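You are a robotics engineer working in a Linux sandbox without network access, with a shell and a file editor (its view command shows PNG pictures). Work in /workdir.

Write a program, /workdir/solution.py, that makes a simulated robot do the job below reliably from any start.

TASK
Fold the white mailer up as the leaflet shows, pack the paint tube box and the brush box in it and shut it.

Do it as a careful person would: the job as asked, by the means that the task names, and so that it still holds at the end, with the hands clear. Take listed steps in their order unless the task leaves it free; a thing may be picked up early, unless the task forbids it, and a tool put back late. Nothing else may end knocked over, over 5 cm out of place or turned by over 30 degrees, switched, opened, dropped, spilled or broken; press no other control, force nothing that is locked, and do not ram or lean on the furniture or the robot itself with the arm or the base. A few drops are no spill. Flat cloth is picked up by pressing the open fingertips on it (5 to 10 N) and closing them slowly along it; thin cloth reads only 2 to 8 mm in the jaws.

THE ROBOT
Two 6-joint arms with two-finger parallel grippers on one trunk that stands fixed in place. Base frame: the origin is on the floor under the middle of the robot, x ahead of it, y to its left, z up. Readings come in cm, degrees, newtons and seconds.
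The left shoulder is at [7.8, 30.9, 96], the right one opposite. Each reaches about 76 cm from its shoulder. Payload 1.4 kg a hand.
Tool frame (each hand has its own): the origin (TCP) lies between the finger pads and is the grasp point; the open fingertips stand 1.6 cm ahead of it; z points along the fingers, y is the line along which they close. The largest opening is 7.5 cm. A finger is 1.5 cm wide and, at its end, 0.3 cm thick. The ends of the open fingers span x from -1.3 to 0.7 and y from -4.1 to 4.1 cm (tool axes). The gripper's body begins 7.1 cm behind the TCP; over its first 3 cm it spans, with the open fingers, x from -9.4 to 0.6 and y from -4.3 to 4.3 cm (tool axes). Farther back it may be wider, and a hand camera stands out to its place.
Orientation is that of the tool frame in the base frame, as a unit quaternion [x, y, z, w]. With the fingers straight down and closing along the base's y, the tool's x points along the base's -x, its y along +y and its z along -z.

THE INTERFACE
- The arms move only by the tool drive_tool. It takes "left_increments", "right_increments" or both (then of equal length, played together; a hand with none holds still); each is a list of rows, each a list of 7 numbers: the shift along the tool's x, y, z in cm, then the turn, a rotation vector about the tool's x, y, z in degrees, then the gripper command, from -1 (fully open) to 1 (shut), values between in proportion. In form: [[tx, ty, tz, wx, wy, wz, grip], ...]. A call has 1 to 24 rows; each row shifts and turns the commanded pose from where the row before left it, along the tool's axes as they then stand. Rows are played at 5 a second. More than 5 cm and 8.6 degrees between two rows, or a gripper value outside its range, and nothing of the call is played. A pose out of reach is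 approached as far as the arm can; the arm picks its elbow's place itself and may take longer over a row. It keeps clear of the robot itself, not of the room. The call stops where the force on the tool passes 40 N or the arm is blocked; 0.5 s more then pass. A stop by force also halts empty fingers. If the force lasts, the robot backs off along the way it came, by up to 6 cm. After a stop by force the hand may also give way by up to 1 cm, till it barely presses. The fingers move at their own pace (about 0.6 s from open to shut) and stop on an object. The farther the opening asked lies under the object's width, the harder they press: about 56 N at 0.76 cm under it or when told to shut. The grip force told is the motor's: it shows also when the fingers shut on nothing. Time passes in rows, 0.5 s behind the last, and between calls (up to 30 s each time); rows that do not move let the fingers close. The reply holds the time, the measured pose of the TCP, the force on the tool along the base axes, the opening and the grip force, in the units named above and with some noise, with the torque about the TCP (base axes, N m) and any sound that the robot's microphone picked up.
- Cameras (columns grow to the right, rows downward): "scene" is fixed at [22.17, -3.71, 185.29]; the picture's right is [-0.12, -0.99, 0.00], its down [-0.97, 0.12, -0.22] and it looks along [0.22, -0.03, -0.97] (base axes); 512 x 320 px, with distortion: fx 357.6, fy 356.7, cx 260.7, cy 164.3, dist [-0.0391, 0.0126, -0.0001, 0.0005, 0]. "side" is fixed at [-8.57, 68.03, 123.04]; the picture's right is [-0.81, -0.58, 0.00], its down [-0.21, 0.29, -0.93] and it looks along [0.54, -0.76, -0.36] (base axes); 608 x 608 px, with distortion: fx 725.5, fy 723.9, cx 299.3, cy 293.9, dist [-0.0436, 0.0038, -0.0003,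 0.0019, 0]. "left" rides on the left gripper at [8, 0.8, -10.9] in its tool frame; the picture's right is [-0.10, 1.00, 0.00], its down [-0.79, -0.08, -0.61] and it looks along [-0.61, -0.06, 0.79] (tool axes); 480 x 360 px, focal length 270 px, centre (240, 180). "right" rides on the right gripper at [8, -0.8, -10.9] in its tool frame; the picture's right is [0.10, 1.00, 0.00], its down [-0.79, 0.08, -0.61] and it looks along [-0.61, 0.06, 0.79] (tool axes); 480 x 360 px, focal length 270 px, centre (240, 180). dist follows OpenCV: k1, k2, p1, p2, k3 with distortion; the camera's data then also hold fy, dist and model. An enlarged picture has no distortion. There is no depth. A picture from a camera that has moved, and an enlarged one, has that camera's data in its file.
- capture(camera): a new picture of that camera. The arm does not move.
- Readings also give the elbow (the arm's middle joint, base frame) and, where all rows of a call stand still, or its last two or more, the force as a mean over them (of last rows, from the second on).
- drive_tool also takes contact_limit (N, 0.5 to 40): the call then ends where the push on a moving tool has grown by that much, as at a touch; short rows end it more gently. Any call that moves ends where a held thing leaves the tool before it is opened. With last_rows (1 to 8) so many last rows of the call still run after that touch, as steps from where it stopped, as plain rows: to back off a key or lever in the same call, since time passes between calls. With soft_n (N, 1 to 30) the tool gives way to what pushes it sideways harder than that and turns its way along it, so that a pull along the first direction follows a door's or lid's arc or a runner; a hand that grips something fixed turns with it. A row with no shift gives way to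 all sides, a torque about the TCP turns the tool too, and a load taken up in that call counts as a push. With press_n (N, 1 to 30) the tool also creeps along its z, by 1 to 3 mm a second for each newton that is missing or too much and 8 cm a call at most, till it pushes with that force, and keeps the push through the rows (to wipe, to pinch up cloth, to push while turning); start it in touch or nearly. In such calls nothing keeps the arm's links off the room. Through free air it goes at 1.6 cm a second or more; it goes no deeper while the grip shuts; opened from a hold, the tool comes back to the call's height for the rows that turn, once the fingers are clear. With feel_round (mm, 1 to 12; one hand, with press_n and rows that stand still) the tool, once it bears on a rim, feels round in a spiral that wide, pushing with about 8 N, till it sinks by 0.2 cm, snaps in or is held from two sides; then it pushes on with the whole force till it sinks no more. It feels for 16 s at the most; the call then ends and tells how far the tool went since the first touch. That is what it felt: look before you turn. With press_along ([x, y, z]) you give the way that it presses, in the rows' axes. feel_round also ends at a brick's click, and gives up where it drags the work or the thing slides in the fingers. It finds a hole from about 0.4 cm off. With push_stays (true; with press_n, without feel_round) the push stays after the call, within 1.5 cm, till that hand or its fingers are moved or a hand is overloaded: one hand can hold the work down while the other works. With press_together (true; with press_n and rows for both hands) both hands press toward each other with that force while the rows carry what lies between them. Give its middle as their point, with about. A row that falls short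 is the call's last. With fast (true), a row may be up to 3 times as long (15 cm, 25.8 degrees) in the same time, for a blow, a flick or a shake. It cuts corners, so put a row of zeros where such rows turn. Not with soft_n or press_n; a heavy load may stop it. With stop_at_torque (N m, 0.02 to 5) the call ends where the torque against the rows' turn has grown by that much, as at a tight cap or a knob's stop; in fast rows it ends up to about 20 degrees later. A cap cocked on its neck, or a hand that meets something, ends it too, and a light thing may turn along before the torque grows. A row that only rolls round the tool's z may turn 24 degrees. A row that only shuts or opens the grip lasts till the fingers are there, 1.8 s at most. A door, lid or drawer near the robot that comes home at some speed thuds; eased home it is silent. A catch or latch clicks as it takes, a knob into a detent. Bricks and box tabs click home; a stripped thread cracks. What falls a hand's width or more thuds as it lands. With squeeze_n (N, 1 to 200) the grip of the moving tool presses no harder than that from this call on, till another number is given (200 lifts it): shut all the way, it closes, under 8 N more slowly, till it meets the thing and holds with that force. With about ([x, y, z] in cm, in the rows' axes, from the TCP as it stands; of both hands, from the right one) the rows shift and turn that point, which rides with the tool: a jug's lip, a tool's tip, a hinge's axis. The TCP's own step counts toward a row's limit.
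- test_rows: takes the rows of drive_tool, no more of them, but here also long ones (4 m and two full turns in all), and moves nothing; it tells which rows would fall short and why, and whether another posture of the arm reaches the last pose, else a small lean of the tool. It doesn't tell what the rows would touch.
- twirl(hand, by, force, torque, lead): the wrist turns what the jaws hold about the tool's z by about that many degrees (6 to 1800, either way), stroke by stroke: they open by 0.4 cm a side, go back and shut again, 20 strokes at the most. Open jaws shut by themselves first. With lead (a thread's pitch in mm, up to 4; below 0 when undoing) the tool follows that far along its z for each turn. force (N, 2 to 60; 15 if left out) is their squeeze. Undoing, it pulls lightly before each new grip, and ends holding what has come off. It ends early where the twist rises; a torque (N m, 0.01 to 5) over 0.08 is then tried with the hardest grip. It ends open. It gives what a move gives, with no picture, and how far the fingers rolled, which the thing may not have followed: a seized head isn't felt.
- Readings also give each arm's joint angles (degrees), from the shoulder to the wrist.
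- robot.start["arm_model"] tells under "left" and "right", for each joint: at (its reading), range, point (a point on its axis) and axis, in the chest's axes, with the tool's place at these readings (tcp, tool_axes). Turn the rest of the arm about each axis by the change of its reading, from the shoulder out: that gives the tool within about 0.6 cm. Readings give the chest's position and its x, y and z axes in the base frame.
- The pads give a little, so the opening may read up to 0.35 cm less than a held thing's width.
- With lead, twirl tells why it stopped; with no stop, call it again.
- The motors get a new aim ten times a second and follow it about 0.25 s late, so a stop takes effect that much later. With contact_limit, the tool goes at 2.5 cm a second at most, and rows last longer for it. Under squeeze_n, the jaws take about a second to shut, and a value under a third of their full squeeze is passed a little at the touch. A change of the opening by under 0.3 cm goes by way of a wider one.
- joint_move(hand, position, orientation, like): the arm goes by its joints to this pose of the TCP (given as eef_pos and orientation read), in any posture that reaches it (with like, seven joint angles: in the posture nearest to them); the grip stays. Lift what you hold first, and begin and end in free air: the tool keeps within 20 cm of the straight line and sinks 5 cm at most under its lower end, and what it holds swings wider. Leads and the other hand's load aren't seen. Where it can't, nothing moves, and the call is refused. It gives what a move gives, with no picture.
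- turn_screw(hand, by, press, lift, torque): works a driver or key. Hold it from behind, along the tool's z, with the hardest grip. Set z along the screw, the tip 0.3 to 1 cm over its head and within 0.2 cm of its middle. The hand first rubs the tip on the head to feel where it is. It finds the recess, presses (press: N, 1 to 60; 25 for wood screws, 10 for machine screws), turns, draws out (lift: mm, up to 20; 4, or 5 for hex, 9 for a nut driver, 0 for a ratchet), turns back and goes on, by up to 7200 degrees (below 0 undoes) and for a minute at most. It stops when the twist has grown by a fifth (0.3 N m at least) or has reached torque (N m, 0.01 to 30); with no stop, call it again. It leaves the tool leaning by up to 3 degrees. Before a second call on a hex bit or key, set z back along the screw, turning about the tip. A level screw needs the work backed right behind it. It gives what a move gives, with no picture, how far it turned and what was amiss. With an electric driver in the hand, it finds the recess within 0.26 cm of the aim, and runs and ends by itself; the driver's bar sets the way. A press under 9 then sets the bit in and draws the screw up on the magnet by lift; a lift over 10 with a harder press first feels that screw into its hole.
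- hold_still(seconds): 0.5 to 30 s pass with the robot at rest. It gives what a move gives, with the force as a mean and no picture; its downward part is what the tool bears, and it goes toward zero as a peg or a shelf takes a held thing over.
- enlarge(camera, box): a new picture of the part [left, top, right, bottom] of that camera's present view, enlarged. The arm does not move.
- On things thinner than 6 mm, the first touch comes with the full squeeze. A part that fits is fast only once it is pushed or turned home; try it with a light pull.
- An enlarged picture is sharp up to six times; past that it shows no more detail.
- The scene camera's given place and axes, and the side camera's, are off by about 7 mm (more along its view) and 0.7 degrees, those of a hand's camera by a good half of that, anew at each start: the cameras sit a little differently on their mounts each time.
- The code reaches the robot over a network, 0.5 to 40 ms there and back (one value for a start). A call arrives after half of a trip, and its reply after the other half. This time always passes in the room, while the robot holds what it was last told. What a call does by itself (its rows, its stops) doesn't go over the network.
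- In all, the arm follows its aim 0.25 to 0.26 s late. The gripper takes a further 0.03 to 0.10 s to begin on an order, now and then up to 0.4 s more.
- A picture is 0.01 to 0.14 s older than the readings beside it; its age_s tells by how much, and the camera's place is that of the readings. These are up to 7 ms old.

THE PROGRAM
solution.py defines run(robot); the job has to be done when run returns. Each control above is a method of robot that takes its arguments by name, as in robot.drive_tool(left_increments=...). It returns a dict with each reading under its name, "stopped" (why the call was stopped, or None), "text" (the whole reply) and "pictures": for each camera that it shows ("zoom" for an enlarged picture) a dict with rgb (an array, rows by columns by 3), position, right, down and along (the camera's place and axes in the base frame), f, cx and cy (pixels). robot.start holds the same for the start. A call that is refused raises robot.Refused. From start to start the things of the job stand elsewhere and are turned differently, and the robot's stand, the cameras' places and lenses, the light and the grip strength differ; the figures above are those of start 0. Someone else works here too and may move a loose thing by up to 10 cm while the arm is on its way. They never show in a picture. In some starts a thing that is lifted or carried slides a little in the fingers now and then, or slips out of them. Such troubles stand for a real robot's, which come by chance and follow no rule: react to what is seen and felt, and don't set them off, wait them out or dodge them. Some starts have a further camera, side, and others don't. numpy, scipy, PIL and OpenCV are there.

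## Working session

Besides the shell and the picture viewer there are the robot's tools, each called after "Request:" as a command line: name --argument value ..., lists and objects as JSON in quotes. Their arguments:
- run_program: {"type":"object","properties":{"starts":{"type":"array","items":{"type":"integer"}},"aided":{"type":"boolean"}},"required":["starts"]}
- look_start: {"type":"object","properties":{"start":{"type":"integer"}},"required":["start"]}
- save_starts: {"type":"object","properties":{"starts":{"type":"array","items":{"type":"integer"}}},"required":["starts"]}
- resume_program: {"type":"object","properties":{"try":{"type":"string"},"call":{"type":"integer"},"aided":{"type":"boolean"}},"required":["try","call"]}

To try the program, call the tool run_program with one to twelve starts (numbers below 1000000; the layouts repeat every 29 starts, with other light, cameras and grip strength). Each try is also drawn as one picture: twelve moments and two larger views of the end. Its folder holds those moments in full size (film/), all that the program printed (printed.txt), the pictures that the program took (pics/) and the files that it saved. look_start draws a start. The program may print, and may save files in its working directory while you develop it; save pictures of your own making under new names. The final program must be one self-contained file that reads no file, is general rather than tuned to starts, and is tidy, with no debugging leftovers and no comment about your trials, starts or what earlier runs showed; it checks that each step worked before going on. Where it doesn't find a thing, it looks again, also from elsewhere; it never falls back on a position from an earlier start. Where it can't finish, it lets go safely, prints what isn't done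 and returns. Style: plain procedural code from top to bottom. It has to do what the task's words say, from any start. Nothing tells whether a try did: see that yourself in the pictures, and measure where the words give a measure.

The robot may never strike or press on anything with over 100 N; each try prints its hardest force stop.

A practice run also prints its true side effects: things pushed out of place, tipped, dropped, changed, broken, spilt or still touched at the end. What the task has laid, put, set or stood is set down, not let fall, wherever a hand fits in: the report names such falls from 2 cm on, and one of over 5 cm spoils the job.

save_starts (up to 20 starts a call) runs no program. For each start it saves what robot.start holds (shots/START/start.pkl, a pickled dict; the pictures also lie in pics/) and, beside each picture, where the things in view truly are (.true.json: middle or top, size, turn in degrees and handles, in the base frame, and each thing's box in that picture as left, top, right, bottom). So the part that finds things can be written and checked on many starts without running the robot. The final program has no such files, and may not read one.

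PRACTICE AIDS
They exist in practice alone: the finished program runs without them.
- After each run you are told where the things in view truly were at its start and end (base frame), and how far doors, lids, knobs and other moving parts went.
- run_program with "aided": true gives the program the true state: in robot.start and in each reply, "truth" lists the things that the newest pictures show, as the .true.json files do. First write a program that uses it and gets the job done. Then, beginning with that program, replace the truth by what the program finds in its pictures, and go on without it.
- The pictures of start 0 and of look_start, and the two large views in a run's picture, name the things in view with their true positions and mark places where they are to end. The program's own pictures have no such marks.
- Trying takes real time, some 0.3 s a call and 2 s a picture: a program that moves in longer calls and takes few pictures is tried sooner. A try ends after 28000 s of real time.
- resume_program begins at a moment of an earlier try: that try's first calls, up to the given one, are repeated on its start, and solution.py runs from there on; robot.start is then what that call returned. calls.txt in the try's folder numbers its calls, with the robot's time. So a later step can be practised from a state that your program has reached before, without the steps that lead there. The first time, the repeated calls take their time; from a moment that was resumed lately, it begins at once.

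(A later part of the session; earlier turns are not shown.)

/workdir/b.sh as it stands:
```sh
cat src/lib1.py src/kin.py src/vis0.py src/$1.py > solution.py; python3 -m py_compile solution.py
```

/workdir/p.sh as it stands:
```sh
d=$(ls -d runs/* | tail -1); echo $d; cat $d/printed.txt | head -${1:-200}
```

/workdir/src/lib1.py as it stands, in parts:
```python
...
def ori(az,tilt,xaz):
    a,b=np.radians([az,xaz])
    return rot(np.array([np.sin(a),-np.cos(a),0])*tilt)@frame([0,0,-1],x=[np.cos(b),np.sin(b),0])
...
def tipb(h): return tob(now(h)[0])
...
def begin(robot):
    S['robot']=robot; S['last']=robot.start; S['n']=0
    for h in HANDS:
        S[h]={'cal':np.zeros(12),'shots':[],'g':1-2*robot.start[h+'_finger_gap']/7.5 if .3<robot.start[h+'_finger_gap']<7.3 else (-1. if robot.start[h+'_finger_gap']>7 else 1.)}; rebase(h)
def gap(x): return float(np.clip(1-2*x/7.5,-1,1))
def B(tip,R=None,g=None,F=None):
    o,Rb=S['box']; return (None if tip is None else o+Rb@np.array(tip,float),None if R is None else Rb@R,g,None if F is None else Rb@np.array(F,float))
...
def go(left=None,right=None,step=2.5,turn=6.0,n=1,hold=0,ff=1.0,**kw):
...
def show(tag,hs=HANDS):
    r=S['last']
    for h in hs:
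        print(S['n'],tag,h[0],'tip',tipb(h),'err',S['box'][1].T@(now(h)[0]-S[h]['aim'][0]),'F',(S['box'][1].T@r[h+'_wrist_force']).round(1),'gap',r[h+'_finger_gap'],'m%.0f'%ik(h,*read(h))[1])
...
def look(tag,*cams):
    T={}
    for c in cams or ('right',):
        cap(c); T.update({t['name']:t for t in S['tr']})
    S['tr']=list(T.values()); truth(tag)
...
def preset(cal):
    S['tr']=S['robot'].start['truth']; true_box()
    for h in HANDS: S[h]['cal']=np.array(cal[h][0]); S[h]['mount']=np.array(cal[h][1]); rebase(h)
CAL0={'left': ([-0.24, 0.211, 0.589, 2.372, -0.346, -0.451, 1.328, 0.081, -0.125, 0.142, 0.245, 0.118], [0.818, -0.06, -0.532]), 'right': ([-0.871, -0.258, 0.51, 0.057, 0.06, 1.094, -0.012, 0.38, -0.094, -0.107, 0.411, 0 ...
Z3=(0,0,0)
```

Request:
run_program --starts '[0]' --aided true

```text
start 0: the program ran to its end; ended at 52 s after 44 calls; force stops 0; side effects: none; picture: runs/014_start0/film.png
truly, at the start (base frame, cm): white mailer middle [41.1, -4.9, 74.1], turned -91.0 degrees; paint tube box middle [55.9, -25.3, 76.0], turned -133.0 degrees; white mailer inside top [41.5, -4.9, 74.3], turned -91.0 degrees; brush box middle [56.6, 11.4, 75.5], turned -61.0 degrees; white mailer right inner wall middle [40.9, -21.2, 74.1], turned to 0.0 degrees (shut 90.0, open 0.0); white mailer left inner wall middle [41.3, 11.4, 74.1], turned to -0.0 degrees (shut 90.0, open 0.0); white mailer left wall top middle [41.2, 8.7, 74.1], turned to -0.0 degrees (shut 90.0, open 0.0); white mailer right wall top middle [40.9, -18.5, 74.1], turned to -0.0 degrees (shut 90.0, open 0.0)
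truly, at the end (base frame, cm): white mailer middle [40.8, -4.7, 74.2], turned -91.0 degrees; paint tube box middle [55.9, -25.3, 76.0], turned -133.0 degrees; white mailer inside top [41.2, -4.7, 74.3], turned -91.0 degrees; brush box middle [56.6, 11.4, 75.5], turned -61.0 degrees; white mailer back wall middle [47.7, -4.8, 74.2], turned to 0.0 degrees (shut 90.0, open 0.0); white mailer front wall middle [34.0, -4.6, 74.2], turned to 0.0 degrees (shut 90.0, open 0.0); white mailer right front ear middle [34.0, -14.5, 74.2], turned to 0.0 degrees (shut 90.0, open 0.0); white mailer left outer wall middle [41.0, 6.1, 74.2], turned to 0.0 degrees (shut 90.0, open 0.0); white mailer left back ear middle [47.6, 5.1, 74.2], turned to 0.0 degrees (shut 90.0, open 0.0); white mailer left front ear middle [34.3, 5.2, 74.2], turned to 0.0 degrees (shut 90.0, open 0.0); white mailer left wall top middle [41.0, 8.9, 74.2], turned to -0.0 degrees (shut 90.0, open 0.0); white mailer right outer wall middle [40.7, -15.5, 74.2], turned to 0.0 degrees (shut 90.0, open 0.0); white mailer lid middle [54.4, -4.9, 74.2], turned to -0.0 degrees (shut 90.0, open 0.0); white mailer left inner wall middle [41.0, 11.6, 74.2], turned to -0.0 degrees (shut 90.0, open 0.0); white mailer right back ear middle [47.4, -14.6, 74.2], turned to 0.0 degrees (shut 90.0, open 0.0); white mailer left lid wing middle [54.5, 4.1, 74.2], turned to 0.0 degrees (shut 90.0, open 0.0)
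truly, parts that move: white mailer right inner wall turns from 90 (shut) to 0 (open) degrees: 0 at the start, 0 to 3.2 on the way, 1.1 at the end; white mailer left inner wall turns from 90 (shut) to 0 (open) degrees: -0 at the start, -0 to -0 on the way, -0 at the end; white mailer left wall top turns from 90 (shut) to 0 (open) degrees: -0 at the start, -0 to -0 on the way, -0 at the end; white mailer right wall top turns from 90 (shut) to 0 (open) degrees: -0 at the start, -0 to 3.7 on the way, 1 at the end; white mailer back wall turns from 90 (shut) to 0 (open) degrees: -0 at the start, -0 to -0 on the way, 0 at the end; white mailer front wall turns from 90 (shut) to 0 (open) degrees: 0 at the start, 0 to 0 on the way, 0 at the end; white mailer left outer wall turns from 90 (shut) to 0 (open) degrees: -0 at the start, -0 to -0 on the way, 0 at the end; white mailer left back ear turns from 90 (shut) to 0 (open) degrees: 0 at the start, 0 to 0 on the way, 0 at the end
0.7 1.1] gap 0.01 m64
1 pre r tip [ -0.04 -19.01   8.11] err [-0.04 -0.01  0.11] F [-1.1 -0.6  0.2] gap 3.04 m39
[  2.34 -18.9    0.06]
[  2.38 -18.44   0.09] [-1.1, -2.3, 2.0]
[  2.41 -18.37   1.44] [1.0, -1.5, 0.1]
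7 lean 10 f 2 Rin=2 Rout=5 Rtop=2 [([41.1, -4.9, 74.1], -91.0, 0)]
9 free Rin=1 Rtop=1 [([41.1, -4.9, 74.1], -91.0, 0)]
[  2.3  -18.73   0.06]
[  2.34 -18.53   0.07] [-0.8, -1.4, 1.1]
[  2.38 -18.39   1.35] [0.1, -0.6, 0.1]
15 lean 10 f 1 Rin=2 Rout=5 Rtop=3 [([41.1, -4.9, 74.1], -91.0, 0)]
17 free Rin=1 Rtop=1 [([41.1, -4.9, 74.1], -91.0, 0)]
[  2.46 -18.76   0.06]
[  2.41 -18.37   0.09] [-1.9, -3.3, 1.8]
[  2.45 -18.25   1.5 ] [1.5, -3.2, 0.8]
23 lean 10 f 4 Rin=3 Rout=5 Rtop=4 [([41.1, -4.9, 74.1], -91.0, 0)]
25 free Rin=1 Rtop=1 [([41.1, -4.9, 74.1], -91.0, 0)]
[  2.29 -18.63   0.18]
[  2.3  -18.47   0.14] [0.9, -2.1, 1.5]
[  2.38 -17.67   1.85] [0.0, -0.2, -0.4]
31 lean 25 f 2 Rin=0 Rout=1 Rtop=1 [([41.1, -4.9, 74.1], -91.0, 0)]
33 free Rin=0 Rout=1 Rtop=1 [([41.1, -4.9, 74.1], -91.0, 0)]
[  2.22 -18.72   0.14]
[  2.29 -18.45   0.22] [1.1, -2.4, 1.8]
[  2.21 -18.27   1.43] [-1.0, -0.5, -1.2]
39 lean 40 f 2 Rin=2 Rout=6 Rtop=3 [([41.1, -4.9, 74.1], -91.0, 0)]
41 free Rin=1 Rtop=1 [([41.1, -4.9, 74.1], -91.0, 0)]
44 TEXT ["right hand out of reach, approached as far as the arm can: row 13 (row 13: the arm would meet the robot's body; short by 1.6 cm and 1.0 degrees)"]
44 pre l tip [-0.12  1.92  8.03] err [-0.12 -0.08  0.03] F [ 0.7 -0.1 -0.4] gap 0.01 m55
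44 pre r tip [-13.95  -4.91   7.21] err [0.05 0.09 4.21] F [-0.3  0.2  0.7] gap 0.0 m24
clock: 52.2
left_eef_pos: [40.68, -3.13, 83.95]
left_orientation: [0.01, 0.963, -0.267, 0.023]
left_wrist_force: [0.7, -0.1, -0.4]
left_ft_torque: [0.01, -0.01, -0.03]
left_finger_gap: 0.01
left_grip_force: 43.2
left_joint angles: [32.6, 42.8, 0.0, 84.3, 32.9, 65.6, 35.7]
left_elbow: [22.95, 19.07, 115.76]
right_eef_pos: [26.28, -9.84, 82.63]
right_orientation: [-0.407, 0.859, 0.026, 0.31]
right_wrist_force: [-0.3, 0.2, 0.7]
right_ft_torque: [-0.01, 0.02, 0.01]
right_finger_gap: 0.0
right_grip_force: 41.5
right_joint angles: [52.7, -2.5, 0.0, 151.1, -2.7, 103.2, -2.1]
right_elbow: [6.41, -29.37, 122.12]
right hand out of reach, approached as far as the arm can: row 13 (row 13: the arm would meet the robot's body; short by 1.6 cm and 1.0 degrees)
right joints allow a turn about the tool's z of: [0.0, -60.0]
chest position: [0.0, -0.01, 96.0]
chest axes: [[1.0, 0.0, 0.0], [0.0, 1.0, 0.0], [0.0, 0.0, 1.0]]
```

```bash
cd /workdir; sh p.sh 24
```

```text
runs/014_start0
1 pre l tip [-0.1   1.82  1.11] err [-0.1  -0.18  0.11] F [0.2 0.7 1.1] gap 0.01 m64
1 pre r tip [ -0.04 -19.01   8.11] err [-0.04 -0.01  0.11] F [-1.1 -0.6  0.2] gap 3.04 m39
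[  2.34 -18.9    0.06]
[  2.38 -18.44   0.09] [-1.1, -2.3, 2.0]
[  2.41 -18.37   1.44] [1.0, -1.5, 0.1]
7 lean 10 f 2 Rin=2 Rout=5 Rtop=2 [([41.1, -4.9, 74.1], -91.0, 0)]
9 free Rin=1 Rtop=1 [([41.1, -4.9, 74.1], -91.0, 0)]
[  2.3  -18.73   0.06]
[  2.34 -18.53   0.07] [-0.8, -1.4, 1.1]
[  2.38 -18.39   1.35] [0.1, -0.6, 0.1]
15 lean 10 f 1 Rin=2 Rout=5 Rtop=3 [([41.1, -4.9, 74.1], -91.0, 0)]
17 free Rin=1 Rtop=1 [([41.1, -4.9, 74.1], -91.0, 0)]
[  2.46 -18.76   0.06]
[  2.41 -18.37   0.09] [-1.9, -3.3, 1.8]
[  2.45 -18.25   1.5 ] [1.5, -3.2, 0.8]
23 lean 10 f 4 Rin=3 Rout=5 Rtop=4 [([41.1, -4.9, 74.1], -91.0, 0)]
25 free Rin=1 Rtop=1 [([41.1, -4.9, 74.1], -91.0, 0)]
[  2.29 -18.63   0.18]
[  2.3  -18.47   0.14] [0.9, -2.1, 1.5]
[  2.38 -17.67   1.85] [0.0, -0.2, -0.4]
31 lean 25 f 2 Rin=0 Rout=1 Rtop=1 [([41.1, -4.9, 74.1], -91.0, 0)]
33 free Rin=0 Rout=1 Rtop=1 [([41.1, -4.9, 74.1], -91.0, 0)]
[  2.22 -18.72   0.14]
[  2.29 -18.45   0.22] [1.1, -2.4, 1.8]
```

```bash
cd /workdir; cat > src/e2.py <<'E'
def run(robot):
    begin(robot); preset(CAL0)
    RL=ori(-90,35,180)
    go(left=[B([0,6,8],RL,1),B([0,6,1])],right=B([0,-19,8],ori(90,10,180),gap(4)))
    go(left=[B([0,6,.3]),B(None,F=[0,0,-8])],step=.3,n=2)
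    def arc(r,a,up=0,u=2.4): a=np.radians(a); return np.array([u,-8.3-r*np.cos(a),.15+r*np.sin(a)+up])
    def push(a,fr,ft): a=np.radians(a); return [0,fr*np.cos(a)+ft*np.sin(a),-fr*np.sin(a)+ft*np.cos(a)]
    lean,f=10,1.2
    RR=ori(90,lean,180); d=RR[:,1]*2; low=.04
    go(right=[B(d+[2.4,-19.2,2],RR,F=Z3),B(d+[2.4,-19.0,.6])])
    go(right=[B(d+[2.4,-18.9,low]),B(None,F=[0,0,-1.])],step=.3,n=2)
    go(right=B(d+[2.4,-18.55,low],F=[0,f,-.7]),n=4)
    for a0,a1 in ((0,15),(15,30),(30,40)):
        go(right=[B(d+arc(10.2,a,low-.15),F=push(a,f*(1-a/60),.2)) for a in np.linspace(a0,a1,5)]); print(tipb(R_)-d); look('lift')
    go(right=B(d+arc(12,40),F=Z3)); look('free')
    RR=ori(90,40,180)
    go(right=[B([0,-21,6],RR,1),B([0,-21,.5])]); show('low',[R_])
    go(right=B([0,-15,.5]),step=1); show('under',[R_]); look('under')
    for a in (45,60,90,120,150):
        go(right=[B(arc(4,b,u=0)) for b in np.linspace(10,a,8)]); show('arc',[R_]); look('arc %d'%a)
        go(right=[B(arc(4,b,u=0)) for b in np.linspace(a,8,8)]); look('free')
    for i in range(3):
        robot.hold_still(seconds=10); look('later')
E
sh b.sh e2
```

```text
(no output)
```

Request:
run_program --starts '[0]' --aided true

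```text
start 0: the program ran to its end; ended at 75 s after 42 calls; force stops 0; side effects: mailer is still touched; picture: runs/015_start0/film.png
truly, at the start (base frame, cm): white mailer middle [41.1, -4.9, 74.1], turned -91.0 degrees; paint tube box middle [55.9, -25.3, 76.0], turned -133.0 degrees; white mailer inside top [41.5, -4.9, 74.3], turned -91.0 degrees; brush box middle [56.6, 11.4, 75.5], turned -61.0 degrees; white mailer right inner wall middle [40.9, -21.2, 74.1], turned to 0.0 degrees (shut 90.0, open 0.0); white mailer left inner wall middle [41.3, 11.4, 74.1], turned to -0.0 degrees (shut 90.0, open 0.0); white mailer left wall top middle [41.2, 8.7, 74.1], turned to -0.0 degrees (shut 90.0, open 0.0); white mailer right wall top middle [40.9, -18.5, 74.1], turned to -0.0 degrees (shut 90.0, open 0.0)
truly, at the end (base frame, cm): white mailer middle [41.1, -3.2, 74.1], turned -90.0 degrees; paint tube box middle [55.9, -25.3, 76.0], turned -133.0 degrees; white mailer inside top [41.5, -3.2, 74.3], turned -90.0 degrees; brush box middle [56.6, 11.4, 75.5], turned -61.0 degrees; white mailer right wall top middle [41.1, -16.8, 74.2], turned to 0.3 degrees (shut 90.0, open 0.0); white mailer right inner wall middle [41.1, -19.5, 74.2], turned to -0.2 degrees (shut 90.0, open 0.0); white mailer right outer wall middle [41.1, -14.0, 74.2], turned to 0.1 degrees (shut 90.0, open 0.0); white mailer left outer wall middle [41.1, 7.6, 74.2], turned to 0.1 degrees (shut 90.0, open 0.0); white mailer left wall top middle [41.1, 10.4, 74.2], turned to -0.0 degrees (shut 90.0, open 0.0); white mailer left back ear middle [47.8, 6.7, 74.2], turned to 0.2 degrees (shut 90.0, open 0.0); white mailer left front ear middle [34.5, 6.7,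 74.2], turned to 0.2 degrees (shut 90.0, open 0.0); white mailer right back ear middle [47.8, -13.0, 74.2], turned to 0.4 degrees (shut 90.0, open 0.0); white mailer right front ear middle [34.4, -13.0, 74.2], turned to -0.0 degrees (shut 90.0, open 0.0); white mailer back wall middle [48.0, -3.2, 74.2], turned to 0.0 degrees (shut 90.0, open 0.0); white mailer front wall middle [34.3, -3.2, 74.2], turned to 0.2 degrees (shut 90.0, open 0.0); white mailer left inner wall middle [41.1, 13.1, 74.2], turned to -0.0 degrees (shut 90.0, open 0.0)
truly, parts that move: white mailer right inner wall turns from 90 (shut) to 0 (open) degrees: 0 at the start, -0.2 to 11.4 on the way, -0.2 at the end; white mailer left inner wall turns from 90 (shut) to 0 (open) degrees: -0 at the start, -0 to -0 on the way, -0 at the end; white mailer left wall top turns from 90 (shut) to 0 (open) degrees: -0 at the start, -0 to -0 on the way, -0 at the end; white mailer right wall top turns from 90 (shut) to 0 (open) degrees: -0 at the start, -0 to 8.4 on the way, 0.3 at the end; white mailer left outer wall turns from 90 (shut) to 0 (open) degrees: -0 at the start, -0 to 0.2 on the way, 0.1 at the end; white mailer left back ear turns from 90 (shut) to 0 (open) degrees: 0 at the start, 0 to 0.2 on the way, 0.2 at the end; white mailer left front ear turns from 90 (shut) to 0 (open) degrees: -0 at the start, -0 to 0.2 on the way, 0.2 at the end; white mailer back wall turns from 90 (shut) to 0 (open) degrees: -0 at the start, -0 to 0.1 on the way, 0 at the end
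[  2.47 -17.9    2.69]
7 lift Rin=1 Rout=0 Rtop=1 [([41.1, -4.9, 74.1], -91.0, 0)]
[  2.45 -17.01   5.09]
9 lift Rin=1 Rout=0 Rtop=1 [([41.1, -4.9, 74.1], -91.0, 0)]
[  2.3  -15.92   6.64]
11 lift Rin=1 Rout=0 Rtop=1 [([41.1, -4.9, 74.1], -91.0, 0)]
13 free Rin=1 Rout=0 Rtop=1 [([41.1, -4.9, 74.1], -91.0, 0)]
14 low r tip [ -0.06 -21.06   0.54] err [-0.06 -0.06  0.04] F [-0.5  0.3  0.1] gap 0.0 m47
15 under r tip [  0.67 -18.6    0.15] err [ 0.67 -3.6  -0.35] F [ -0.9 -12.5   7.8] gap 0.0 m54
16 under  [([41.1, -4.8, 74.1], -91.0, 0)]
17 arc r tip [  0.94 -16.7    0.89] err [ 0.94 -5.57 -2.09] F [  0.7 -14.6   1.6] gap 0.0 m58
18 arc 45 Rbe=0 Rin=4 Rtop=3 [([41.1, -3.0, 74.1], -90.0, 0)]
20 free Rbe=0 [([41.1, -3.0, 74.1], -90.0, 0)]
21 arc r tip [  1.04 -16.27   1.99] err [ 1.04 -5.97 -1.62] F [ -0.4 -16.9   3.8] gap 0.0 m57
22 arc 60 Rbe=0 Rin=11 Rtop=8 [([41.2, -2.9, 74.1], -90.0, 0)]
24 free  [([41.2, -2.9, 74.1], -90.0, 0)]
25 arc r tip [-0.03 -8.7   3.88] err [-0.03 -0.4  -0.27] F [ 2.2 -0.3 -0.4] gap 0.0 m50
26 arc 90  [([41.2, -2.9, 74.1], -90.0, 0)]
28 free  [([41.2, -2.9, 74.1], -90.0, 0)]
29 arc r tip [-0.11 -6.28  3.72] err [-0.11  0.02  0.11] F [-0.8 -0.6  0.6] gap 0.0 m49
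30 arc 120  [([41.2, -3.0, 74.1], -90.0, 0)]
32 free  [([41.2, -3.0, 74.1], -90.0, 0)]
33 arc r tip [-0.34 -4.95  2.12] err [-0.34 -0.11 -0.03] F [-1.6 -0.3 -0.6] gap 0.0 m49
34 arc 150  [([41.2, -3.0, 74.1], -90.0, 0)]
36 free  [([41.2, -3.0, 74.1], -90.0, 0)]
37 later  [([41.1, -3.1, 74.1], -90.0, 0)]
38 later  [([41.1, -3.1, 74.1], -90.0, 0)]
39 later  [([41.1, -3.2, 74.1], -90.0, 0)]
```

```bash
cd /workdir && ls && cat b.sh p.sh && cat src/lib1.py
```

```text
__pycache__
b.sh
p.sh
pics
runs
shots
solution.py
src
start0
tools
v
cat src/lib1.py src/kin.py src/vis0.py src/$1.py > solution.py; python3 -m py_compile solution.py
d=$(ls -d runs/* | tail -1); echo $d; cat $d/printed.txt | head -${1:-200}
import time, pickle
import numpy as np, cv2
from scipy.spatial.transform import Rotation as Rot
np.set_printoptions(precision=2,suppress=True,linewidth=200)
S={}
HANDS=('left','right'); L_,R_=HANDS
SIDE={'left':1,'right':-1}
TIP=np.array([0.0,0,1.45])
LAG_UP=np.array([.29,.58,.52,.42,.38,.42]); LAG_DOWN=np.array([.29,.95,.55,.42,.4,.38])
def unit(v):
    v=np.asarray(v,float); return v/np.linalg.norm(v)
def rot(v): return Rot.from_rotvec(np.asarray(v,float),degrees=True).as_matrix()
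def rvec(R): return Rot.from_matrix(R).as_rotvec(degrees=True)
def frame(z,x=None,y=None):
    z=unit(z)
    if y is None: y=np.cross(z,x)
    x=unit(np.cross(y,z)); return np.stack([x,np.cross(z,x),z],1)
def ori(az,tilt,xaz):
    a,b=np.radians([az,xaz])
    return rot(np.array([np.sin(a),-np.cos(a),0])*tilt)@frame([0,0,-1],x=[np.cos(b),np.sin(b),0])
def read(h):
    r=S['last']; return np.array(r[h+'_eef_pos'],float),Rot.from_quat(r[h+'_orientation']).as_matrix()
def true_pose(h,q,cal=None):
    cal=S[h]['cal'] if cal is None else cal
    p,R=fk(h,q+cal[:6]); R=R@rot(cal[9:12]); return p+cal[6:9]+R@TIP,R
def joints_for(h,tip,R):
    cal=S[h]['cal']; q,m=ik(h,tip-R@TIP-cal[6:9],R@rot(-cal[9:12])); q=q-cal[:6]
    return q,min(m,(q-LIM[:,0]).min(),(LIM[:,1]-q).min())
def now(h): return true_pose(h,ik(h,*read(h))[0])
def tob(p,R=None):
    o,Rb=S['box']; return Rb.T@(p-o) if R is None else (Rb.T@(p-o),Rb.T@R)
def tipb(h): return tob(now(h)[0])
def rebase(h):
    H=S[h]; H['cmd']=read(h); H['aim']=now(h); H['q']=ik(h,*read(h))[0]; H['lead']=np.zeros(6); H['F']=np.zeros(3)
def begin(robot):
    S['robot']=robot; S['last']=robot.start; S['n']=0
    for h in HANDS:
        S[h]={'cal':np.zeros(12),'shots':[],'g':1-2*robot.start[h+'_finger_gap']/7.5 if .3<robot.start[h+'_finger_gap']<7.3 else (-1. if robot.start[h+'_finger_gap']>7 else 1.)}; rebase(h)
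def gap(x): return float(np.clip(1-2*x/7.5,-1,1))
def B(tip,R=None,g=None,F=None):
    o,Rb=S['box']; return (None if tip is None else o+Rb@np.array(tip,float),None if R is None else Rb@R,g,None if F is None else Rb@np.array(F,float))
KP=np.array([80,80,80,10,10,10.])
def jac(h,q):
    p,R=fk(h,q); J=[]
    for d in np.eye(6)*.01:
        p2,R2=fk(h,q+d); J.append((p2+R2@TIP-p-R@TIP)/np.radians(.01)/100)
    return np.array(J)
def go(left=None,right=None,step=2.5,turn=6.0,n=1,hold=0,ff=1.0,**kw):
    T={h:(t if isinstance(t,list) else [t]) for h,t in (('left',left),('right',right)) if t is not None}
    K=max(len(t) for t in T.values()); way={h:[] for h in T}; cur={h:(*S[h]['aim'],S[h]['g'],S[h]['F']) for h in T}
    for k in range(K):
        N=n; nxt={}
        for h,t in T.items():
            t=t[min(k,len(t)-1)]; t=tuple(t)+(None,)*(4-len(t))
            nxt[h]=[a if b is None else b for a,b in zip(cur[h],t)]
            N=max(N,int(np.ceil(np.linalg.norm(nxt[h][0]-cur[h][0])/step-1e-6)),int(np.ceil(np.linalg.norm(rvec(cur[h][1].T@nxt[h][1]))/turn-1e-6)))
        for h in T:
            p,R,g,F=cur[h]; w=rvec(R.T@nxt[h][1])
            way[h]+=[(p+(nxt[h][0]-p)*f,R@rot(w*f),nxt[h][2],F+(nxt[h][3]-F)*f) for f in np.arange(1,N+1)/N]
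        cur=nxt
    rows={}
    for h in T:
        H=S[h]; rows[h]=[]; p0,R0=H['cmd']; worst=99
        for tip,R,g,F in way[h]+[way[h][-1]]*hold:
            q,m=joints_for(h,tip,R); d=q-H['q']; worst=min(worst,m)
            H['lead']=np.clip(H['lead']+d*6,-LAG_DOWN*ff,LAG_UP*ff); H['q']=q
            p,Rc=fk(h,q+H['lead']+(np.degrees(jac(h,q)@F/KP) if F.any() else 0))
            rows[h].append([*map(float,R0.T@(p-p0)),*map(float,rvec(R0.T@Rc)),float(g)]); p0,R0=p,Rc
        if worst<2.5: print('MARGIN',h,worst,q)
        H['cmd']=(p0,R0); H['aim']=(tip,R); H['g']=g; H['F']=F
    for i in range(0,len(rows[h]),24):
        r=S['last']=S['robot'].drive_tool(**{h+'_increments':rows[h][i:i+24] for h in T},**kw); S['n']+=1
        odd=[l for l in r['text'].split('\n') if not l.startswith(('clock','left_','right_','chest','truth','left joints allow','right joints allow'))]
        if odd: print(S['n'],'TEXT',odd)
        if r['stopped']:
            for h in T: rebase(h)
            break
    return r
def show(tag,hs=HANDS):
    r=S['last']
    for h in hs:
        print(S['n'],tag,h[0],'tip',tipb(h),'err',S['box'][1].T@(now(h)[0]-S[h]['aim'][0]),'F',(S['box'][1].T@r[h+'_wrist_force']).round(1),'gap',r[h+'_finger_gap'],'m%.0f'%ik(h,*read(h))[1])
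def cap(c):
    S['n']+=1; r=S['robot'].capture(camera=c); S['tr']=r.get('truth',[]); return r['pictures'][c]
SHORT={'right ':'R','left ':'L','front ear':'fe','back ear':'be','outer wall':'out','inner wall':'in','wall top':'top',' wall':'','lid wing':'wing'}
def truth(tag,T=None):
    T=S['tr'] if T is None else T; s=' '.join(f"{t['name'][13:]}={t['now']:.0f}" for t in sorted(T,key=lambda t:t['name']) if 'now' in t and abs(t['now'])>=.5)
    for a,b in SHORT.items(): s=s.replace(a,b)
    print(S['n'],tag,s,[(t['centre'],t['yaw'],t['tilt']) for t in T if t['name']=='white mailer'])
def look(tag,*cams):
    T={}
    for c in cams or ('right',):
        cap(c); T.update({t['name']:t for t in S['tr']})
    S['tr']=list(T.values()); truth(tag)
def true_box():
    t=[t for t in S['tr'] if t['name']=='white mailer'][0]
    S['box']=(np.array([*t['centre'][:2],74]),rot([0,0,t['yaw']+90]))
def proj(c,P):
    d=np.asarray(P,float)-c['position']
    z=d@c['along']; x=d@c['right']/z; y=d@c['down']/z
    if c.get('dist') is not None:
        k1,k2,p1,p2,k3=c['dist']; r=x*x+y*y; g=1+k1*r+k2*r*r+k3*r**3
        x,y=x*g+2*p1*x*y+p2*(r+2*x*x), y*g+p1*(r+2*y*y)+2*p2*x*y
    return np.stack([c['f']*x+c['cx'],c.get('fy',c['f'])*y+c['cy']],-1)
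def zoom(cam,P,rad):
    c=S.setdefault('cam_'+cam,None) or cap(cam); S['cam_'+cam]=c
    q=proj(c,P); w=rad*c['f']/((np.array(P)-c['position'])@c['along']); H,W=c['rgb'].shape[:2]
    wx=w*W/H
    b=[int(max(0,q[0]-wx)),int(max(0,q[1]-w)),int(min(W,q[0]+wx)),int(min(H,q[1]+w))]
    S['n']+=1; r=S['robot'].enlarge(camera=cam,box=b); S['tr']=r.get('truth',[])
    return r['pictures']['zoom']
def hand_cam(h):
    c=cap(h); p,R=read(h); tip,Rt=now(h)
    if 'mount' not in S[h]:
        m=mount(c,p,R); print('mount',h,m); S[h]['mount']=m[0]
    c['position']=tip+Rt@(R.T@(c['position']-p)+S[h]['mount']-TIP)
    for k in ('right','down','along'): c[k]=Rt@R.T@c[k]
    return c
def calib(h,ang={},names=None):
    o,Rb=S['box']; c=hand_cam(h); tip,R=now(h); H=S[h]
    x,cc,q,m=fit_cam(cam_in(c,o,Rb),ang,tob(tip),names)
    H['shots'].append((ik(h,*read(h))[0],tip+Rb@x[:3],rot(Rb@x[3:])@R))
    def res(cal):
        e=[cal/([1.5]*6+[1.]*3+[.5]*3)]
        for qq,p,R in H['shots']:
            p2,R2=true_pose(h,qq,cal); e+=[(p2-p)/.1,rvec(R2@R.T)/.25]
        return np.concatenate(e)
    H['cal']=least_squares(res,H['cal']).x; H['aim']=true_pose(h,H['q'])
    print('calib',h,x,q[:2])
def setup():
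    S['tr']=S['robot'].start['truth']; true_box()
    for k,(tip,a) in enumerate((([0,7,8],(90,22,180)),([0,9,5],(60,25,130)),([0,12,5],(20,15,220)))):
        go(**{h:B(np.array(tip)*[1,s,1],ori(-a[0]*s,a[1],a[2]*s),-1) for h,s in SIDE.items()})
        for h in HANDS: calib(h)
    print('CAL',{h:(S[h]['cal'].round(3).tolist(),S[h]['mount'].round(3).tolist()) for h in HANDS})

def preset(cal):
    S['tr']=S['robot'].start['truth']; true_box()
    for h in HANDS: S[h]['cal']=np.array(cal[h][0]); S[h]['mount']=np.array(cal[h][1]); rebase(h)
CAL0={'left': ([-0.24, 0.211, 0.589, 2.372, -0.346, -0.451, 1.328, 0.081, -0.125, 0.142, 0.245, 0.118], [0.818, -0.06, -0.532]), 'right': ([-0.871, -0.258, 0.51, 0.057, 0.06, 1.094, -0.012, 0.38, -0.094, -0.107, 0.411, 0.138], [-0.257, 0.382, 0.563])}
Z3=(0,0,0)
```

```bash
cd /workdir && cat src/kin.py src/vis0.py src/e2.py tools/dev.py tools/mont.py
```

```text
LIM=np.array([[-148,173],[-88,118],[2,175],[-88,88],[2,178],[-118,118]],float)
def ik(h,p,R):
    s=1 if h=='left' else -1
    W=np.asarray(p,float)-4.45*R[:,0]-16.62*R[:,2]-[6,30*s,96]
    yaw=np.arctan2(W[1],W[0]); e=np.array([np.cos(yaw),np.sin(yaw),0]); n=np.array([-e[1],e[0],0])
    z=R[:,2]; a=np.arctan2(z@e,z[2])%(2*np.pi); d=np.sin(a)*e+[0,0,np.cos(a)]
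    r,hh=(W-7.4*d)@e-2.0,(W-7.4*d)[2]
    L=np.hypot(r,hh); c=(L*L-26.4**2-25.22**2)/(2*26.4*25.22)
    el=np.arccos(np.clip(c,-1,1))
    q2=np.arctan2(r,hh)-np.arctan2(25.22*np.sin(el),26.4+25.22*np.cos(el))
    q4=np.degrees(el)+13.77; q2=np.degrees(q2)
    x0=np.cross(n,d); q7=np.degrees(np.arctan2(R[:,0]@np.cross(z,x0),R[:,0]@x0))
    q=np.array([-s*np.degrees(yaw),q2,q4,np.degrees(a)-q2-q4,90+s*np.degrees(np.arcsin(z@n)),-s*q7])
    m=min((q-LIM[:,0]).min(),(LIM[:,1]-q).min(),(51.62-L)*10)
    return q,m
def fk(h,q):
    s=1 if h=='left' else -1
    yaw=np.radians(-s*q[0]); e=np.array([np.cos(yaw),np.sin(yaw),0]); n=np.array([-e[1],e[0],0])
    way=lambda a:np.sin(np.radians(a))*e+[0,0,np.cos(np.radians(a))]
    d=way(q[1]+q[2]+q[3]); W=np.array([6,30*s,96])+2*e+26.4*way(q[1])+25.22*way(q[1]+q[2]-13.77)+7.4*d
    b=np.radians(s*(q[4]-90)); z=np.cos(b)*d+np.sin(b)*n
    x=rot(-s*q[5]*z)@np.cross(n,d); R=np.stack([x,np.cross(z,x),z],1)
    return W+4.45*x+16.62*z,R
from scipy.optimize import least_squares
def mirror(P): return [(u,-v) for u,v in P[::-1]]
def both(P): return P+mirror(P)
EAR=[(4.75,8.0),(4.75,11.55),(5.15,11.95),(7.5,11.95),(8.95,9.45),(9.02,8.0)]
PANELS={'floor':(None,None,None,both([(-4.4,8.3),(4.4,8.3)])),
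 'front':('floor',(-4.4,0),(0,1),both([(-8.2,0.2),(-8.5,0.8),(-9.27,1.08),(-9.27,8.0),(-4.4,8.0)])),
 'back':('floor',(4.4,0),(0,-1),both([(4.4,8.0),(9.3,8.0)])),
 'lid':('back',(9.3,0),(0,-1),both([(9.3,7.27),(17.8,7.27)])),
 'tuck':('lid',(17.8,0),(0,-1),both([(17.8,6.73),(19.9,6.73),(20.7,6.6),(21.4,6.1),(21.9,5.4),(22.05,4.6)]))}
for _s,_n in ((1,'L'),(-1,'R')):
    _f=(lambda P:P) if _s>0 else mirror
    PANELS['fear'+_n]=('front',(0,8.0*_s),(_s,0),_f([(-u,v) for u,v in EAR[::-1]]))
    PANELS['bear'+_n]=('back',(0,8.0*_s),(_s,0),_f(EAR))
    PANELS['outer'+_n]=('floor',(0,8.3*_s),(_s,0),_f([(-4.4,8.3),(-4.53,9.0),(-4.53,13.25),(4.53,13.25),(4.53,9.0),(4.4,8.3)]))
    PANELS['top'+_n]=('outer'+_n,(0,13.25*_s),(_s,0),_f([(-4.12,13.25),(-4.1,13.9),(4.1,13.9),(4.12,13.25)]))
    PANELS['inner'+_n]=('top'+_n,(0,13.9*_s),(_s,0),_f([(-4.1,13.9),(-3.8,18.55),(-1.1,18.55),(-0.85,18.85),(0.85,18.85),(1.1,18.55),(3.8,18.55),(4.1,13.9)]))
    PANELS['wing'+_n]=('lid',(0,7.27*_s),(_s,0),_f([(9.55,7.27),(9.62,7.75),(9.95,8.5),(10.5,9.25),(11.2,9.95),(12.1,10.6),(13.1,11.2),(15.7,11.2),(17.05,7.27)]))
SLOTS=[[(-1.08,7.88),(-1.08,7.42),(1.08,7.42),(1.08,7.88)]]
SLOTS.append(mirror(SLOTS[0]))
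def place(ang):
    T={'floor':(np.eye(3),np.array([0,0,.15]))}
    for k,(par,pt,ax,_) in PANELS.items():
        if par:
            R,t=T[par]; Q=rot(np.array([*ax,0.])*ang.get(k,0)); c=np.array([*pt,0.])
            T[k]=(R@Q,t+R@(c-Q@c))
    return T
def inside(P,q):
    P=np.array(P); a=P[:,None]; b=np.roll(P,-1,0)[:,None]
    cr=(a[...,1]>q[:,1])!=(b[...,1]>q[:,1])
    x=a[...,0]+(q[:,1]-a[...,1])*(b[...,0]-a[...,0])/np.where(cr,b[...,1]-a[...,1],1)
    return (cr&(q[:,0]<x)).sum(0)%2==1
def samples(step=0.35):
    out={}
    for k,(par,_,_,P) in PANELS.items():
        rows=[]
        for Q in [P]+(SLOTS if par is None else []):
            Q=np.array(Q,float)
            for a,b in zip(Q,np.roll(Q,-1,0)):
                L=np.linalg.norm(b-a); d=(b-a)/L; n=max(1,int(L/step))
                for t in (np.arange(n)+.5)/n:
                    if L>1.2 and min(t,1-t)*L<.2: continue
                    rows.append([*(a+t*(b-a)),-d[1],d[0]])
        rows=np.array(rows); free=np.ones(len(rows),bool)
        for k2 in PANELS:
            if k2!=k and (PANELS[k2][0]==k or par==k2): free&=~inside(PANELS[k2][3],rows[:,:2]+.05*rows[:,2:])
        out[k]=rows[free]
    return out
EDGES=samples()
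def seen_edges(ang,eye,names=None):
    T=place(ang); P=[];N=[];K=[];F=[]
    for k in names or PANELS:
        R,t=T[k]; e=EDGES[k]
        if not len(e): continue
        face=.15*np.sign((R.T@(eye-t))[2])
        f=np.c_[e[:,:2],np.full(len(e),face)]; p=f@R.T+t; ok=np.ones(len(e),bool)
        for k2 in PANELS:
            if k2==k: continue
            R2,t2=T[k2]; a=R2.T@(eye-t2); b=(p-t2)@R2
            for w in (-.14,.14):
                s=(w-a[2])/(b[:,2]-a[2]+1e-9)
                ok&=~((s>0)&(s<.995)&inside(PANELS[k2][3],(a+s[:,None]*(b-a))[:,:2]))
        P.append(p[ok]);N.append(np.c_[e[ok,2:],np.zeros(ok.sum())]@R.T);K+=[k]*ok.sum();F.append(f[ok])
    return np.vstack(P),np.vstack(N),np.array(K),np.vstack(F)
def grab(im,q):
    return cv2.remap(im,(q[...,0]-.5).astype(np.float32),(q[...,1]-.5).astype(np.float32),cv2.INTER_LINEAR,borderMode=cv2.BORDER_CONSTANT,borderValue=np.nan)
def cam_in(c,o,Rb):
    d=dict(c); d['position']=Rb.T@(c['position']-o)
    for k in ('right','down','along'): d[k]=Rb.T@c[k]
    return d
def nudged(c,x,piv):
    Q=rot(x[3:6]); d=dict(c); d['position']=piv+Q@(c['position']-piv)+x[:3]
    for k in ('right','down','along'): d[k]=Q@c[k]
    return d
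def fit_cam(c,ang,piv,names=None,ranges=(30,20,12,8,5,3,3),prior=(1,1,1,4,4,4),x0=None):
    im=c['rgb'].astype(np.float32); g=cv2.GaussianBlur(im[...,0]*.6+im[...,2]*.4,(0,0),.7)
    white=np.percentile(g,97)
    x=np.zeros(6) if x0 is None else np.array(x0,float)
    for r in ranges:
        cc=nudged(c,x,piv); P,N,K,_=seen_edges(ang,cc['position'],names)
        ok=(P-cc['position'])@cc['along']>2; P,N=P[ok],N[ok]
        q=proj(cc,P); t=proj(cc,P+.05*np.cross(N,[0,0,1])+1e-4)-q; n=proj(cc,P+.05*N)-q
        n=np.c_[-t[:,1],t[:,0]]*np.sign(-t[:,1]*n[:,0]+t[:,0]*n[:,1])[:,None]; n/=np.linalg.norm(n,axis=1)[:,None]
        s=np.arange(-r-2,r+2.01,.5); pr=grab(g,q[:,None]+s[None,:,None]*n[:,None])
        d=np.nan_to_num(pr[:,:-4]-pr[:,4:]); d*=np.nan_to_num(pr[:,:-4])>.6*white
        d=np.minimum(d,1e3)*(1-.5*np.abs(s[2:-2])/r)
        j=d.argmax(1).clip(1,d.shape[1]-2); i=np.arange(len(j)); best=d[i,j]
        off=s[2:-2][j]+.25*(d[i,j-1]-d[i,j+1])/(d[i,j-1]+d[i,j+1]-2*best-1e-6)
        ok=(best>.08*white)&(np.abs(off)<r)&(np.nan_to_num(pr[i,np.minimum(j+9,len(s)-1)])>.33*white)|(best>.1*white)&(r<6)&(np.abs(off)<r)&(np.nan_to_num(pr[:,-1])>.3*white)
        P,n,m=P[ok],n[ok],(q+off[:,None]*n)[ok]
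        sc=max(.5,r/6)
        def res(x):
            e=((proj(nudged(c,x,piv),P)-m)*n).sum(1)/sc
            return np.r_[e/np.sqrt(1+np.abs(e))*.5,x/np.array(prior)]
        x=least_squares(res,x,max_nfev=15).x
    e=((proj(nudged(c,x,piv),P)-m)*n).sum(1)
    return x,nudged(c,x,piv),(len(e),float(np.mean(np.abs(e)<1)),float(np.median(np.abs(e)))),m
def draw(c,ang,up=2,pts=None):
    im=cv2.resize(c['rgb'],None,fx=up,fy=up,interpolation=cv2.INTER_CUBIC)
    P=seen_edges(ang,c['position'])[0]; P=P[(P-c['position'])@c['along']>2]
    for q in proj(c,P): cv2.circle(im,(int(q[0]*up),int(q[1]*up)),1,(255,0,0),-1)
    if pts is not None:
        for q in pts: cv2.circle(im,(int(q[0]*up),int(q[1]*up)),1,(0,0,255),-1)
    return im
def apexes(c,p,R):
    g=c['rgb'][...,1].astype(np.float32); out=[]
    for y in (-3.85,3.85):
        q=proj(c,p+R@[.6,y,1.3]); x0,y0=int(q[0])-30,int(q[1])-30
        w=cv2.resize(g[y0:y0+70,x0:x0+60],None,fx=5,fy=5,interpolation=cv2.INTER_CUBIC)
        th=(np.percentile(w[-60:],20)+np.percentile(w[:100],25))/2
        for it in range(3):
            n,lab=cv2.connectedComponents((w<th).astype(np.uint8))
            k=np.bincount(lab[-1],minlength=n); k[0]=0; r,cc=np.nonzero(lab==k.argmax())
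            top=r.min(); col=cc[r<top+8].mean()
            if top<25 or k.max()==0: return None
            th=(np.percentile(w[top-25:top+10,max(0,int(col)-25):int(col)+25],35)+np.median(w[r[r<top+40],cc[r<top+40]]))/2
        out.append([x0+(col+.5)/5,y0+top/5])
    return np.array(out)
APEX=np.array([.6,3.86,1.3])
def mount(c,p,R):
    m=apexes(c,p,R)
    if m is None: return None
    P=p+(APEX*[[1,-1,1],[1,1,1]])@R.T
    s=least_squares(lambda x:(proj(c,P-R@x)-m).ravel(),np.zeros(3))
    return s.x,np.abs(s.fun).max()
def run(robot):
    begin(robot); preset(CAL0)
    RL=ori(-90,35,180)
    go(left=[B([0,6,8],RL,1),B([0,6,1])],right=B([0,-19,8],ori(90,10,180),gap(4)))
    go(left=[B([0,6,.3]),B(None,F=[0,0,-8])],step=.3,n=2)
    def arc(r,a,up=0,u=2.4): a=np.radians(a); return np.array([u,-8.3-r*np.cos(a),.15+r*np.sin(a)+up])
    def push(a,fr,ft): a=np.radians(a); return [0,fr*np.cos(a)+ft*np.sin(a),-fr*np.sin(a)+ft*np.cos(a)]
    lean,f=10,1.2
    RR=ori(90,lean,180); d=RR[:,1]*2; low=.04
    go(right=[B(d+[2.4,-19.2,2],RR,F=Z3),B(d+[2.4,-19.0,.6])])
    go(right=[B(d+[2.4,-18.9,low]),B(None,F=[0,0,-1.])],step=.3,n=2)
    go(right=B(d+[2.4,-18.55,low],F=[0,f,-.7]),n=4)
    for a0,a1 in ((0,15),(15,30),(30,40)):
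        go(right=[B(d+arc(10.2,a,low-.15),F=push(a,f*(1-a/60),.2)) for a in np.linspace(a0,a1,5)]); print(tipb(R_)-d); look('lift')
    go(right=B(d+arc(12,40),F=Z3)); look('free')
    RR=ori(90,40,180)
    go(right=[B([0,-21,6],RR,1),B([0,-21,.5])]); show('low',[R_])
    go(right=B([0,-15,.5]),step=1); show('under',[R_]); look('under')
    for a in (45,60,90,120,150):
        go(right=[B(arc(4,b,u=0)) for b in np.linspace(10,a,8)]); show('arc',[R_]); look('arc %d'%a)
        go(right=[B(arc(4,b,u=0)) for b in np.linspace(a,8,8)]); look('free')
    for i in range(3):
        robot.hold_still(seconds=10); look('later')
import json,glob,sys,os
for f in ('lib0','kin','vis0'): exec(open(f'/workdir/src/{f}.py').read())
def load(path):
    c=json.load(open(path[:-4]+'.json'))
    for k in ('position','right','down','along'): c[k]=np.array(c[k],float)
    c['rgb']=cv2.imread(path)[:,:,::-1].copy()
    return c
def save(name,ims,cols=2):
    if not isinstance(ims,list): ims=[ims]
    h=max(i.shape[0] for i in ims); w=max(i.shape[1] for i in ims); cols=min(cols,len(ims))
    M=np.zeros((h*((len(ims)+cols-1)//cols),w*cols,3),np.uint8)
    for k,i in enumerate(ims): M[k//cols*h:k//cols*h+i.shape[0],k%cols*w:k%cols*w+i.shape[1]]=i
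    cv2.imwrite('/workdir/v/'+name+'.png',M[:,:,::-1])
import sys
from PIL import Image, ImageDraw
def mont(files,out,cols=3,scale=1.0,label=True):
    ims=[Image.open(f).convert('RGB') for f in files]
    ims=[i.resize((int(i.width*scale),int(i.height*scale)),Image.LANCZOS) for i in ims]
    w=max(i.width for i in ims);h=max(i.height for i in ims)
    rows=(len(ims)+cols-1)//cols
    M=Image.new('RGB',(w*cols,h*rows))
    for k,i in enumerate(ims):
        M.paste(i,((k%cols)*w,(k//cols)*h))
        if label:
            d=ImageDraw.Draw(M); t='/'.join(files[k].replace('/pics','').split('/')[-2:])[:-4]
            d.rectangle([(k%cols)*w,(k//cols)*h,(k%cols)*w+6*len(t)+4,(k//cols)*h+12],fill=(0,0,0))
            d.text(((k%cols)*w+2,(k//cols)*h),t,fill=(255,255,0))
    M.save(out)
if __name__=='__main__':
    mont(sys.argv[4:],sys.argv[1],int(sys.argv[2]),float(sys.argv[3]))
```

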